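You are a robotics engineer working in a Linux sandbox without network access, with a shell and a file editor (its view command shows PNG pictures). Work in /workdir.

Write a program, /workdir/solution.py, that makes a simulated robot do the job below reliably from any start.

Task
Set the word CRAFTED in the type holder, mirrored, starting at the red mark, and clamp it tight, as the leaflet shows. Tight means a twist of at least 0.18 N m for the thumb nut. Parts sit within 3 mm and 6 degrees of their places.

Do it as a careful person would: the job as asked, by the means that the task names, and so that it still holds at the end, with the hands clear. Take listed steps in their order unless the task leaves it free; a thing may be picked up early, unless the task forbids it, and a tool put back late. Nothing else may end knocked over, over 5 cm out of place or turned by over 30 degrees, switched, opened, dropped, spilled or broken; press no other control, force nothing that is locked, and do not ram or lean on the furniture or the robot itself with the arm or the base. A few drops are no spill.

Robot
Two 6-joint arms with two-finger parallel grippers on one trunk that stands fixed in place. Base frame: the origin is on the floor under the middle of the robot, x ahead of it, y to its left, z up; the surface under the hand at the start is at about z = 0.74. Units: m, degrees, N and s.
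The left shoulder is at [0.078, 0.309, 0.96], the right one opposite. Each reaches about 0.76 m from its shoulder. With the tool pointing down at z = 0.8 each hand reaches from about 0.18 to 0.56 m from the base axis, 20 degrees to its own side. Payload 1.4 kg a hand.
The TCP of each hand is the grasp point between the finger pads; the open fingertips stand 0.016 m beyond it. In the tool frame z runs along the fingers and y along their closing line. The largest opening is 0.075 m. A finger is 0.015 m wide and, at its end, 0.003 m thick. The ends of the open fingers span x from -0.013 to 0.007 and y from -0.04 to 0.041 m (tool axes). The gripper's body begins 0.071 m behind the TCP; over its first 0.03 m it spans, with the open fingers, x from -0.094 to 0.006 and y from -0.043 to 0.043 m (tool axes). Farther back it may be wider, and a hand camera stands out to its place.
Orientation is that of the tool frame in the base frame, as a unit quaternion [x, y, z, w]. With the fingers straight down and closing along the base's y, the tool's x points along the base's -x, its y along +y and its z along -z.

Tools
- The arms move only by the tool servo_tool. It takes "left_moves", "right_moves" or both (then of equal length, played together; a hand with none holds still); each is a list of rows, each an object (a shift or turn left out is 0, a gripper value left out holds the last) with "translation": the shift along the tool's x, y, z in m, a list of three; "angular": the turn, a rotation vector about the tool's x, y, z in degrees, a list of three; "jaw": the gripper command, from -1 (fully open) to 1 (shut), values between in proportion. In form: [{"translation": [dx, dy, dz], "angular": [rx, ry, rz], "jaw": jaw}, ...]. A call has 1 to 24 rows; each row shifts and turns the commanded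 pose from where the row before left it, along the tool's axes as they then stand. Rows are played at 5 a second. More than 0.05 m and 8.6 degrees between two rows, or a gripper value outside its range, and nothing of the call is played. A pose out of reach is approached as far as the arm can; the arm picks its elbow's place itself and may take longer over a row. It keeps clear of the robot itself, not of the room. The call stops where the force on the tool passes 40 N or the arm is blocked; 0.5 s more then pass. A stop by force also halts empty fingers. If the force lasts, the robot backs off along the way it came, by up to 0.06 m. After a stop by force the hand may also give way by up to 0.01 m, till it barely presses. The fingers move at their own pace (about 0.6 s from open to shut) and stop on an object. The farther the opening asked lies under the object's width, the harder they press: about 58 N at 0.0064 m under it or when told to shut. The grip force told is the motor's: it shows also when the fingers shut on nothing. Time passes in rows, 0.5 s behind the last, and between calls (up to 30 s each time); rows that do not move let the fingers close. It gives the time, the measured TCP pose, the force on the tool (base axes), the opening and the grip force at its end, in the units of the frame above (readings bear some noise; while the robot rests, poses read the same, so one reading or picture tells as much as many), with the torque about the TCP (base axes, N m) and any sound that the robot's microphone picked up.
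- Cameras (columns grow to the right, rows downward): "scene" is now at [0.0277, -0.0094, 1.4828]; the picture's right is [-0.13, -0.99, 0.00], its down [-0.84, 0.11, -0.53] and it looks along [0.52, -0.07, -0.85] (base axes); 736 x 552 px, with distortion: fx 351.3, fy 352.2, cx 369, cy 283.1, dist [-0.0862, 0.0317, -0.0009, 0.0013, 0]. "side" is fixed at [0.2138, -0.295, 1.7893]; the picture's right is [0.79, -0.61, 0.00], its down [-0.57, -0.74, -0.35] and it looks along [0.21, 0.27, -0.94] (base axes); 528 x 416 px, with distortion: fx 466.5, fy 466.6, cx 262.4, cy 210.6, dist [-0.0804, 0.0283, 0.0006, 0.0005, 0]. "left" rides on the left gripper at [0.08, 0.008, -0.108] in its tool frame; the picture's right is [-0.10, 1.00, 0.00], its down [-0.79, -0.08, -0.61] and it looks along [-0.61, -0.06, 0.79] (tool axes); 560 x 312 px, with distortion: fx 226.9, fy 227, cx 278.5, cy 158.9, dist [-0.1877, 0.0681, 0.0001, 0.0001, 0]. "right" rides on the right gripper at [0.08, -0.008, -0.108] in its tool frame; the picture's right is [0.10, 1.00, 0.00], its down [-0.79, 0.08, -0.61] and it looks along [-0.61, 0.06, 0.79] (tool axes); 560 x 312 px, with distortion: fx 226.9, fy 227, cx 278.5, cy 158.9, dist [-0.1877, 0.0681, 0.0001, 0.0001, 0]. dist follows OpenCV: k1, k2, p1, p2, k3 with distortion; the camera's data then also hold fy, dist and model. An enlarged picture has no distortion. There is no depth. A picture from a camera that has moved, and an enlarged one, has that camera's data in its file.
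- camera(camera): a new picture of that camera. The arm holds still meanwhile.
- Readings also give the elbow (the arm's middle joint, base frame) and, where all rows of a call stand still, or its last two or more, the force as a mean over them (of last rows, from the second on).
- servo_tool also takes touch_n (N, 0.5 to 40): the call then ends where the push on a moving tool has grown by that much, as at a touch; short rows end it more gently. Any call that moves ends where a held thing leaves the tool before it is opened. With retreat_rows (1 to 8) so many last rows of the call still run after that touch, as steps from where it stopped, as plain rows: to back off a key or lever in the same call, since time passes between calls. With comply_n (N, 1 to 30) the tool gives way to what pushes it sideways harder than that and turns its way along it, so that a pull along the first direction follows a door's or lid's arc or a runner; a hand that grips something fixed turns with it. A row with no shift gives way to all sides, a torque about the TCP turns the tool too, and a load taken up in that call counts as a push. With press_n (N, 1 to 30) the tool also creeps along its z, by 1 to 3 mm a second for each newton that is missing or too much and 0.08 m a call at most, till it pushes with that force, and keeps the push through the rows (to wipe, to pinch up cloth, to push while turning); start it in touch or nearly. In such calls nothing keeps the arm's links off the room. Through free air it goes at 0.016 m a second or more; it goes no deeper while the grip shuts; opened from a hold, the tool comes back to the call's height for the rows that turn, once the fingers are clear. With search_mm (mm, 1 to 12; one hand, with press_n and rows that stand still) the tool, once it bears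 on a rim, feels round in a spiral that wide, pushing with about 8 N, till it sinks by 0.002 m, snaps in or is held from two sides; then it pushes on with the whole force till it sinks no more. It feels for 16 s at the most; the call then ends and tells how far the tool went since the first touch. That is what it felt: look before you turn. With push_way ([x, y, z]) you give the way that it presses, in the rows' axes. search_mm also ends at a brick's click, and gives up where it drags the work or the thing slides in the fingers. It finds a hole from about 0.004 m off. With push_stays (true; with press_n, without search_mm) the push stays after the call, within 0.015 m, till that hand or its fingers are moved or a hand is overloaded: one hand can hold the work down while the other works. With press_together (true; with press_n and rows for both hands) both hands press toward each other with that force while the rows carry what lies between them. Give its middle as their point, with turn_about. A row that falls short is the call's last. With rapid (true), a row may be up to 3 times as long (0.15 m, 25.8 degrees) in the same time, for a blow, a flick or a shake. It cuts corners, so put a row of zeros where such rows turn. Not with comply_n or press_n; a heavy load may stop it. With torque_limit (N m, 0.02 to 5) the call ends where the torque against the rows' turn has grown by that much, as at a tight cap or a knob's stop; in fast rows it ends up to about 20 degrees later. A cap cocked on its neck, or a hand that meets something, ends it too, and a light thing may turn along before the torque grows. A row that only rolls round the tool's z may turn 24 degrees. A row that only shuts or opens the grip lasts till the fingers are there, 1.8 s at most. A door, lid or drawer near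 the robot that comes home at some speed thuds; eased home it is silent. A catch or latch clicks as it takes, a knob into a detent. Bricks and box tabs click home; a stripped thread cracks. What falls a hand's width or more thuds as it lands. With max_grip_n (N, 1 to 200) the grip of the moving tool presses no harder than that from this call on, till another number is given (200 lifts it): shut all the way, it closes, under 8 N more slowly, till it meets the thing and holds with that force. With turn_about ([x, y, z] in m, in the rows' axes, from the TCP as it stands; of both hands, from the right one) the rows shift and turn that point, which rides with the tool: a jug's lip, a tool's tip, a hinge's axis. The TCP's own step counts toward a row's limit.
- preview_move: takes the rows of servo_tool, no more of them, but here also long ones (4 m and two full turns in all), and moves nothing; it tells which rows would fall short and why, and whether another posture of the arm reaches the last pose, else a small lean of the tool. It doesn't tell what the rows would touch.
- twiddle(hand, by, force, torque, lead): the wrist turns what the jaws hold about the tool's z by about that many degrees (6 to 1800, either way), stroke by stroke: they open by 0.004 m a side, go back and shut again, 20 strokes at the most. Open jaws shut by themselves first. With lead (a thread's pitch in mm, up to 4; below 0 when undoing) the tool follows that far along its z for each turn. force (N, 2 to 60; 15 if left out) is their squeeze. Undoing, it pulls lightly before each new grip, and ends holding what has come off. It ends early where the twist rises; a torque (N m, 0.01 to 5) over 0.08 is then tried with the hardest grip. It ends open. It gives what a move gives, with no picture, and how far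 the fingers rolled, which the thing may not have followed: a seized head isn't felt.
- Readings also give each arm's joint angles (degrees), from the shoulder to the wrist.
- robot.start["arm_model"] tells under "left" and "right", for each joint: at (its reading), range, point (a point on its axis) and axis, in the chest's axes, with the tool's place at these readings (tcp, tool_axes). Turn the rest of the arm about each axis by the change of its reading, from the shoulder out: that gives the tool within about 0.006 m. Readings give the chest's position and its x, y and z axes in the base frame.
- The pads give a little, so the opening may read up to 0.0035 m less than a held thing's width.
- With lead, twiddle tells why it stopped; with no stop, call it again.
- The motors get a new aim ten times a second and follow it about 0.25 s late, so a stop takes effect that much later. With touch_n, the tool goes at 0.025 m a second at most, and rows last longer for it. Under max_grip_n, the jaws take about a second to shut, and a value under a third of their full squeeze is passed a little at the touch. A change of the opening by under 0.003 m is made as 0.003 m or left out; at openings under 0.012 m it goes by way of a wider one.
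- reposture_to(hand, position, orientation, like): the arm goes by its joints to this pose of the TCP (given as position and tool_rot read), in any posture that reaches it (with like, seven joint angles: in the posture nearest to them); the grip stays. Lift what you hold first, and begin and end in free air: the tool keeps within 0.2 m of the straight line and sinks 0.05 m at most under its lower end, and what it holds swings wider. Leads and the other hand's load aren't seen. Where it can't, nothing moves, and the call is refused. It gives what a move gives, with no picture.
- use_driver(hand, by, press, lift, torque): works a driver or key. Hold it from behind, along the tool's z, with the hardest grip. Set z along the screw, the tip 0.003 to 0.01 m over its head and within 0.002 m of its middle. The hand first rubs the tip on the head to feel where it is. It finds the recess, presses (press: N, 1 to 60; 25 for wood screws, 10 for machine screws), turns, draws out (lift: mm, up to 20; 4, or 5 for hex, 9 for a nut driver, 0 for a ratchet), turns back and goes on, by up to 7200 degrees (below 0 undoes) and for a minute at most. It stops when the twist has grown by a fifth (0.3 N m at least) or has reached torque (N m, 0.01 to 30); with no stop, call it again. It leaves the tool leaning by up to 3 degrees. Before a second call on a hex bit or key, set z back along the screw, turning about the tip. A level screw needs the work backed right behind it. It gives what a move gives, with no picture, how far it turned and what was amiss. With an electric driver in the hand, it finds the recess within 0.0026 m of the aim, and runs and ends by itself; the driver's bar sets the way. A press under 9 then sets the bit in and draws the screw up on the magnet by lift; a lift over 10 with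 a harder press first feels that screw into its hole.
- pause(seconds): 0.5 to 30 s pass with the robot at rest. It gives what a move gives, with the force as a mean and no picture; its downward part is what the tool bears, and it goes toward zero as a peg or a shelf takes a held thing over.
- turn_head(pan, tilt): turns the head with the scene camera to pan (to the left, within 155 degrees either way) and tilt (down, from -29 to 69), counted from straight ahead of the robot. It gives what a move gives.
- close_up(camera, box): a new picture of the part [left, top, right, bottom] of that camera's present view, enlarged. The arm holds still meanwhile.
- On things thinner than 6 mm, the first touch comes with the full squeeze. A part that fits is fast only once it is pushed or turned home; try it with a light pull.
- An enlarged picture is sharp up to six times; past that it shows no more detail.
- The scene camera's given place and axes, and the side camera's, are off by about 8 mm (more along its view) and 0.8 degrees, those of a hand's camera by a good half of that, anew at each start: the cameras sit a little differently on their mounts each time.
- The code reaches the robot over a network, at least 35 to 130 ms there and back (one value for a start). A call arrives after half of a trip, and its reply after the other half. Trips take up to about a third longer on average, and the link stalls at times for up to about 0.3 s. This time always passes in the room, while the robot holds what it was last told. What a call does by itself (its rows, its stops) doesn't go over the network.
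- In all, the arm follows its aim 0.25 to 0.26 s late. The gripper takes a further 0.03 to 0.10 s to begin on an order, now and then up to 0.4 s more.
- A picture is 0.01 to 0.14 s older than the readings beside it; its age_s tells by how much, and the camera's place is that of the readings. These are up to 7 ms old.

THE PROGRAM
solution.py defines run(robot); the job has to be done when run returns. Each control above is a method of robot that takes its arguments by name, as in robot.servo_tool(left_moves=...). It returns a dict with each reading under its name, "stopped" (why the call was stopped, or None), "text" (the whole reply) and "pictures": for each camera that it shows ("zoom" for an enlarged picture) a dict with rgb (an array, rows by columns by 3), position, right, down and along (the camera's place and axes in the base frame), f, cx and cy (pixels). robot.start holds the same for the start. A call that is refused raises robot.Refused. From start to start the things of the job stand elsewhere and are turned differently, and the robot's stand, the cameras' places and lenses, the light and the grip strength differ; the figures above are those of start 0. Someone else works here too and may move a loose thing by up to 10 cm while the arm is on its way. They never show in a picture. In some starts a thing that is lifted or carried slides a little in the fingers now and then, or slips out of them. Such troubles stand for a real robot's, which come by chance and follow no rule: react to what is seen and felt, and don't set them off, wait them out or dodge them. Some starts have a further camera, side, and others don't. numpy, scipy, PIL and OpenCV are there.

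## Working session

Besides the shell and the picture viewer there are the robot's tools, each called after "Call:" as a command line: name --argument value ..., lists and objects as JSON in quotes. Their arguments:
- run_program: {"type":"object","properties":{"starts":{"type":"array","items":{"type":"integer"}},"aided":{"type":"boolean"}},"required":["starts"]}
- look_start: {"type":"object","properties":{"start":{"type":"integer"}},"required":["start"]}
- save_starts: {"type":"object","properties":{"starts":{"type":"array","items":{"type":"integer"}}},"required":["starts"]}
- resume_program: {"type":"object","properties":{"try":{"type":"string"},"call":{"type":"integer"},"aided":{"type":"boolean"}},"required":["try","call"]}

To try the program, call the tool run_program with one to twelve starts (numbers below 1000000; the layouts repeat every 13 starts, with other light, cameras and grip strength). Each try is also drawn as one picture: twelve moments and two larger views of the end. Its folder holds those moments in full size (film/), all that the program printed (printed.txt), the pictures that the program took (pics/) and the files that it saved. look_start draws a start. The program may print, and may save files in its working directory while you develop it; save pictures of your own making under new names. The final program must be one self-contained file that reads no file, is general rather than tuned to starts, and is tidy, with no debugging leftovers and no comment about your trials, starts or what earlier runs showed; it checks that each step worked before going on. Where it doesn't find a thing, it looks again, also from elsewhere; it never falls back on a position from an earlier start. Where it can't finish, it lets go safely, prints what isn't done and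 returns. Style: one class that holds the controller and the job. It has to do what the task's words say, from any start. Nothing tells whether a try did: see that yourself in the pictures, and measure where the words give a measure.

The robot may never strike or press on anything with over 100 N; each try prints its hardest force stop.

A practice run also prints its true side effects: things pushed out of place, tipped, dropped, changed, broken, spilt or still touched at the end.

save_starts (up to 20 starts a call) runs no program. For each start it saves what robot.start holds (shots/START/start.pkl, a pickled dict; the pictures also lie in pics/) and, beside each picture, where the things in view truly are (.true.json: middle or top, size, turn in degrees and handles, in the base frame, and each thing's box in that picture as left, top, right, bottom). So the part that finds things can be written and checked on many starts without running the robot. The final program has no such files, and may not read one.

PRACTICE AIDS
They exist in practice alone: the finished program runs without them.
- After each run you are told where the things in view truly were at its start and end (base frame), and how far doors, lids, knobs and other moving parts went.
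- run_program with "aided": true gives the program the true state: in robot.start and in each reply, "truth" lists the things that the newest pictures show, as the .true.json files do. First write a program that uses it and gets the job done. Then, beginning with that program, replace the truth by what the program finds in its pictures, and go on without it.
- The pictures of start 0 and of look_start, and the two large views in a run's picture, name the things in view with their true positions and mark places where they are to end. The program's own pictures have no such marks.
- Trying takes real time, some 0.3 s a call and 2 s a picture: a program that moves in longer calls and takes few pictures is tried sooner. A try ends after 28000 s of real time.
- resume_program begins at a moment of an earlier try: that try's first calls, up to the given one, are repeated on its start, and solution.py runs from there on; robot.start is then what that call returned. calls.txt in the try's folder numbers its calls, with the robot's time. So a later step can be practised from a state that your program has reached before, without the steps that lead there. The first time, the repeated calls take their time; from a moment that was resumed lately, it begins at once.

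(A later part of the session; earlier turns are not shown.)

View /workdir/m.png

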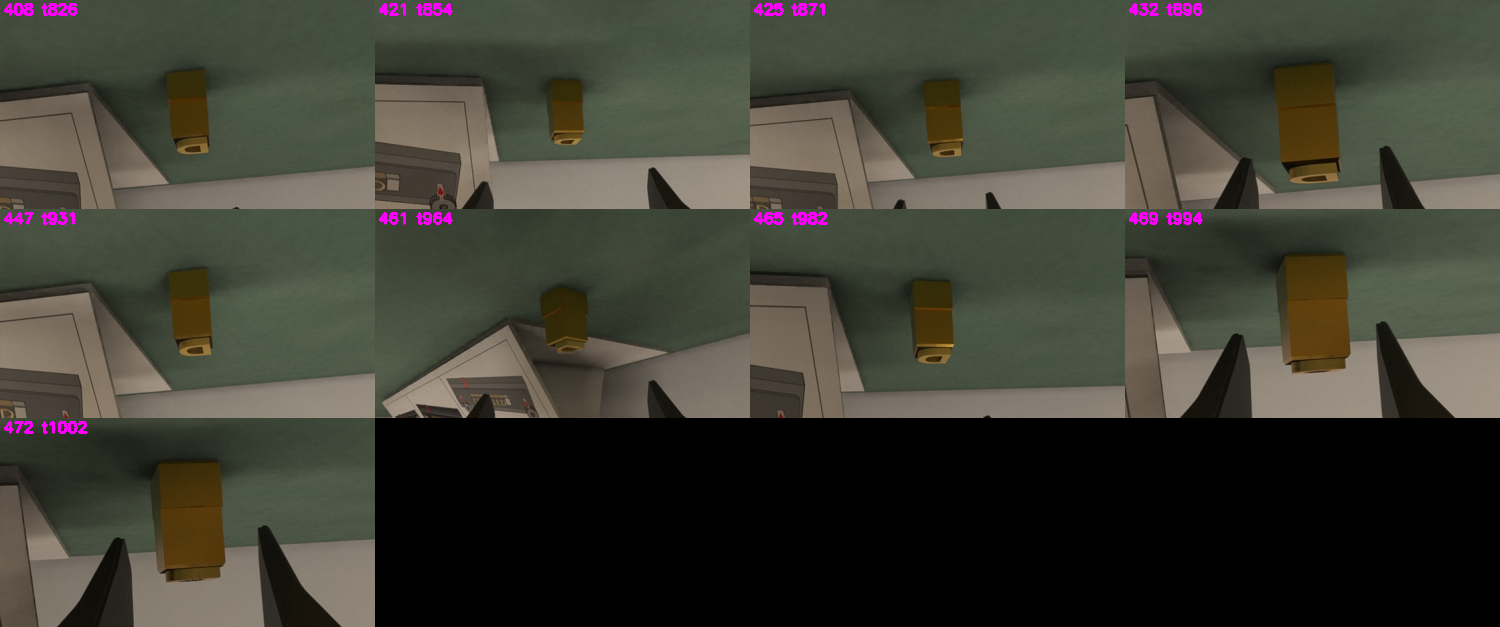

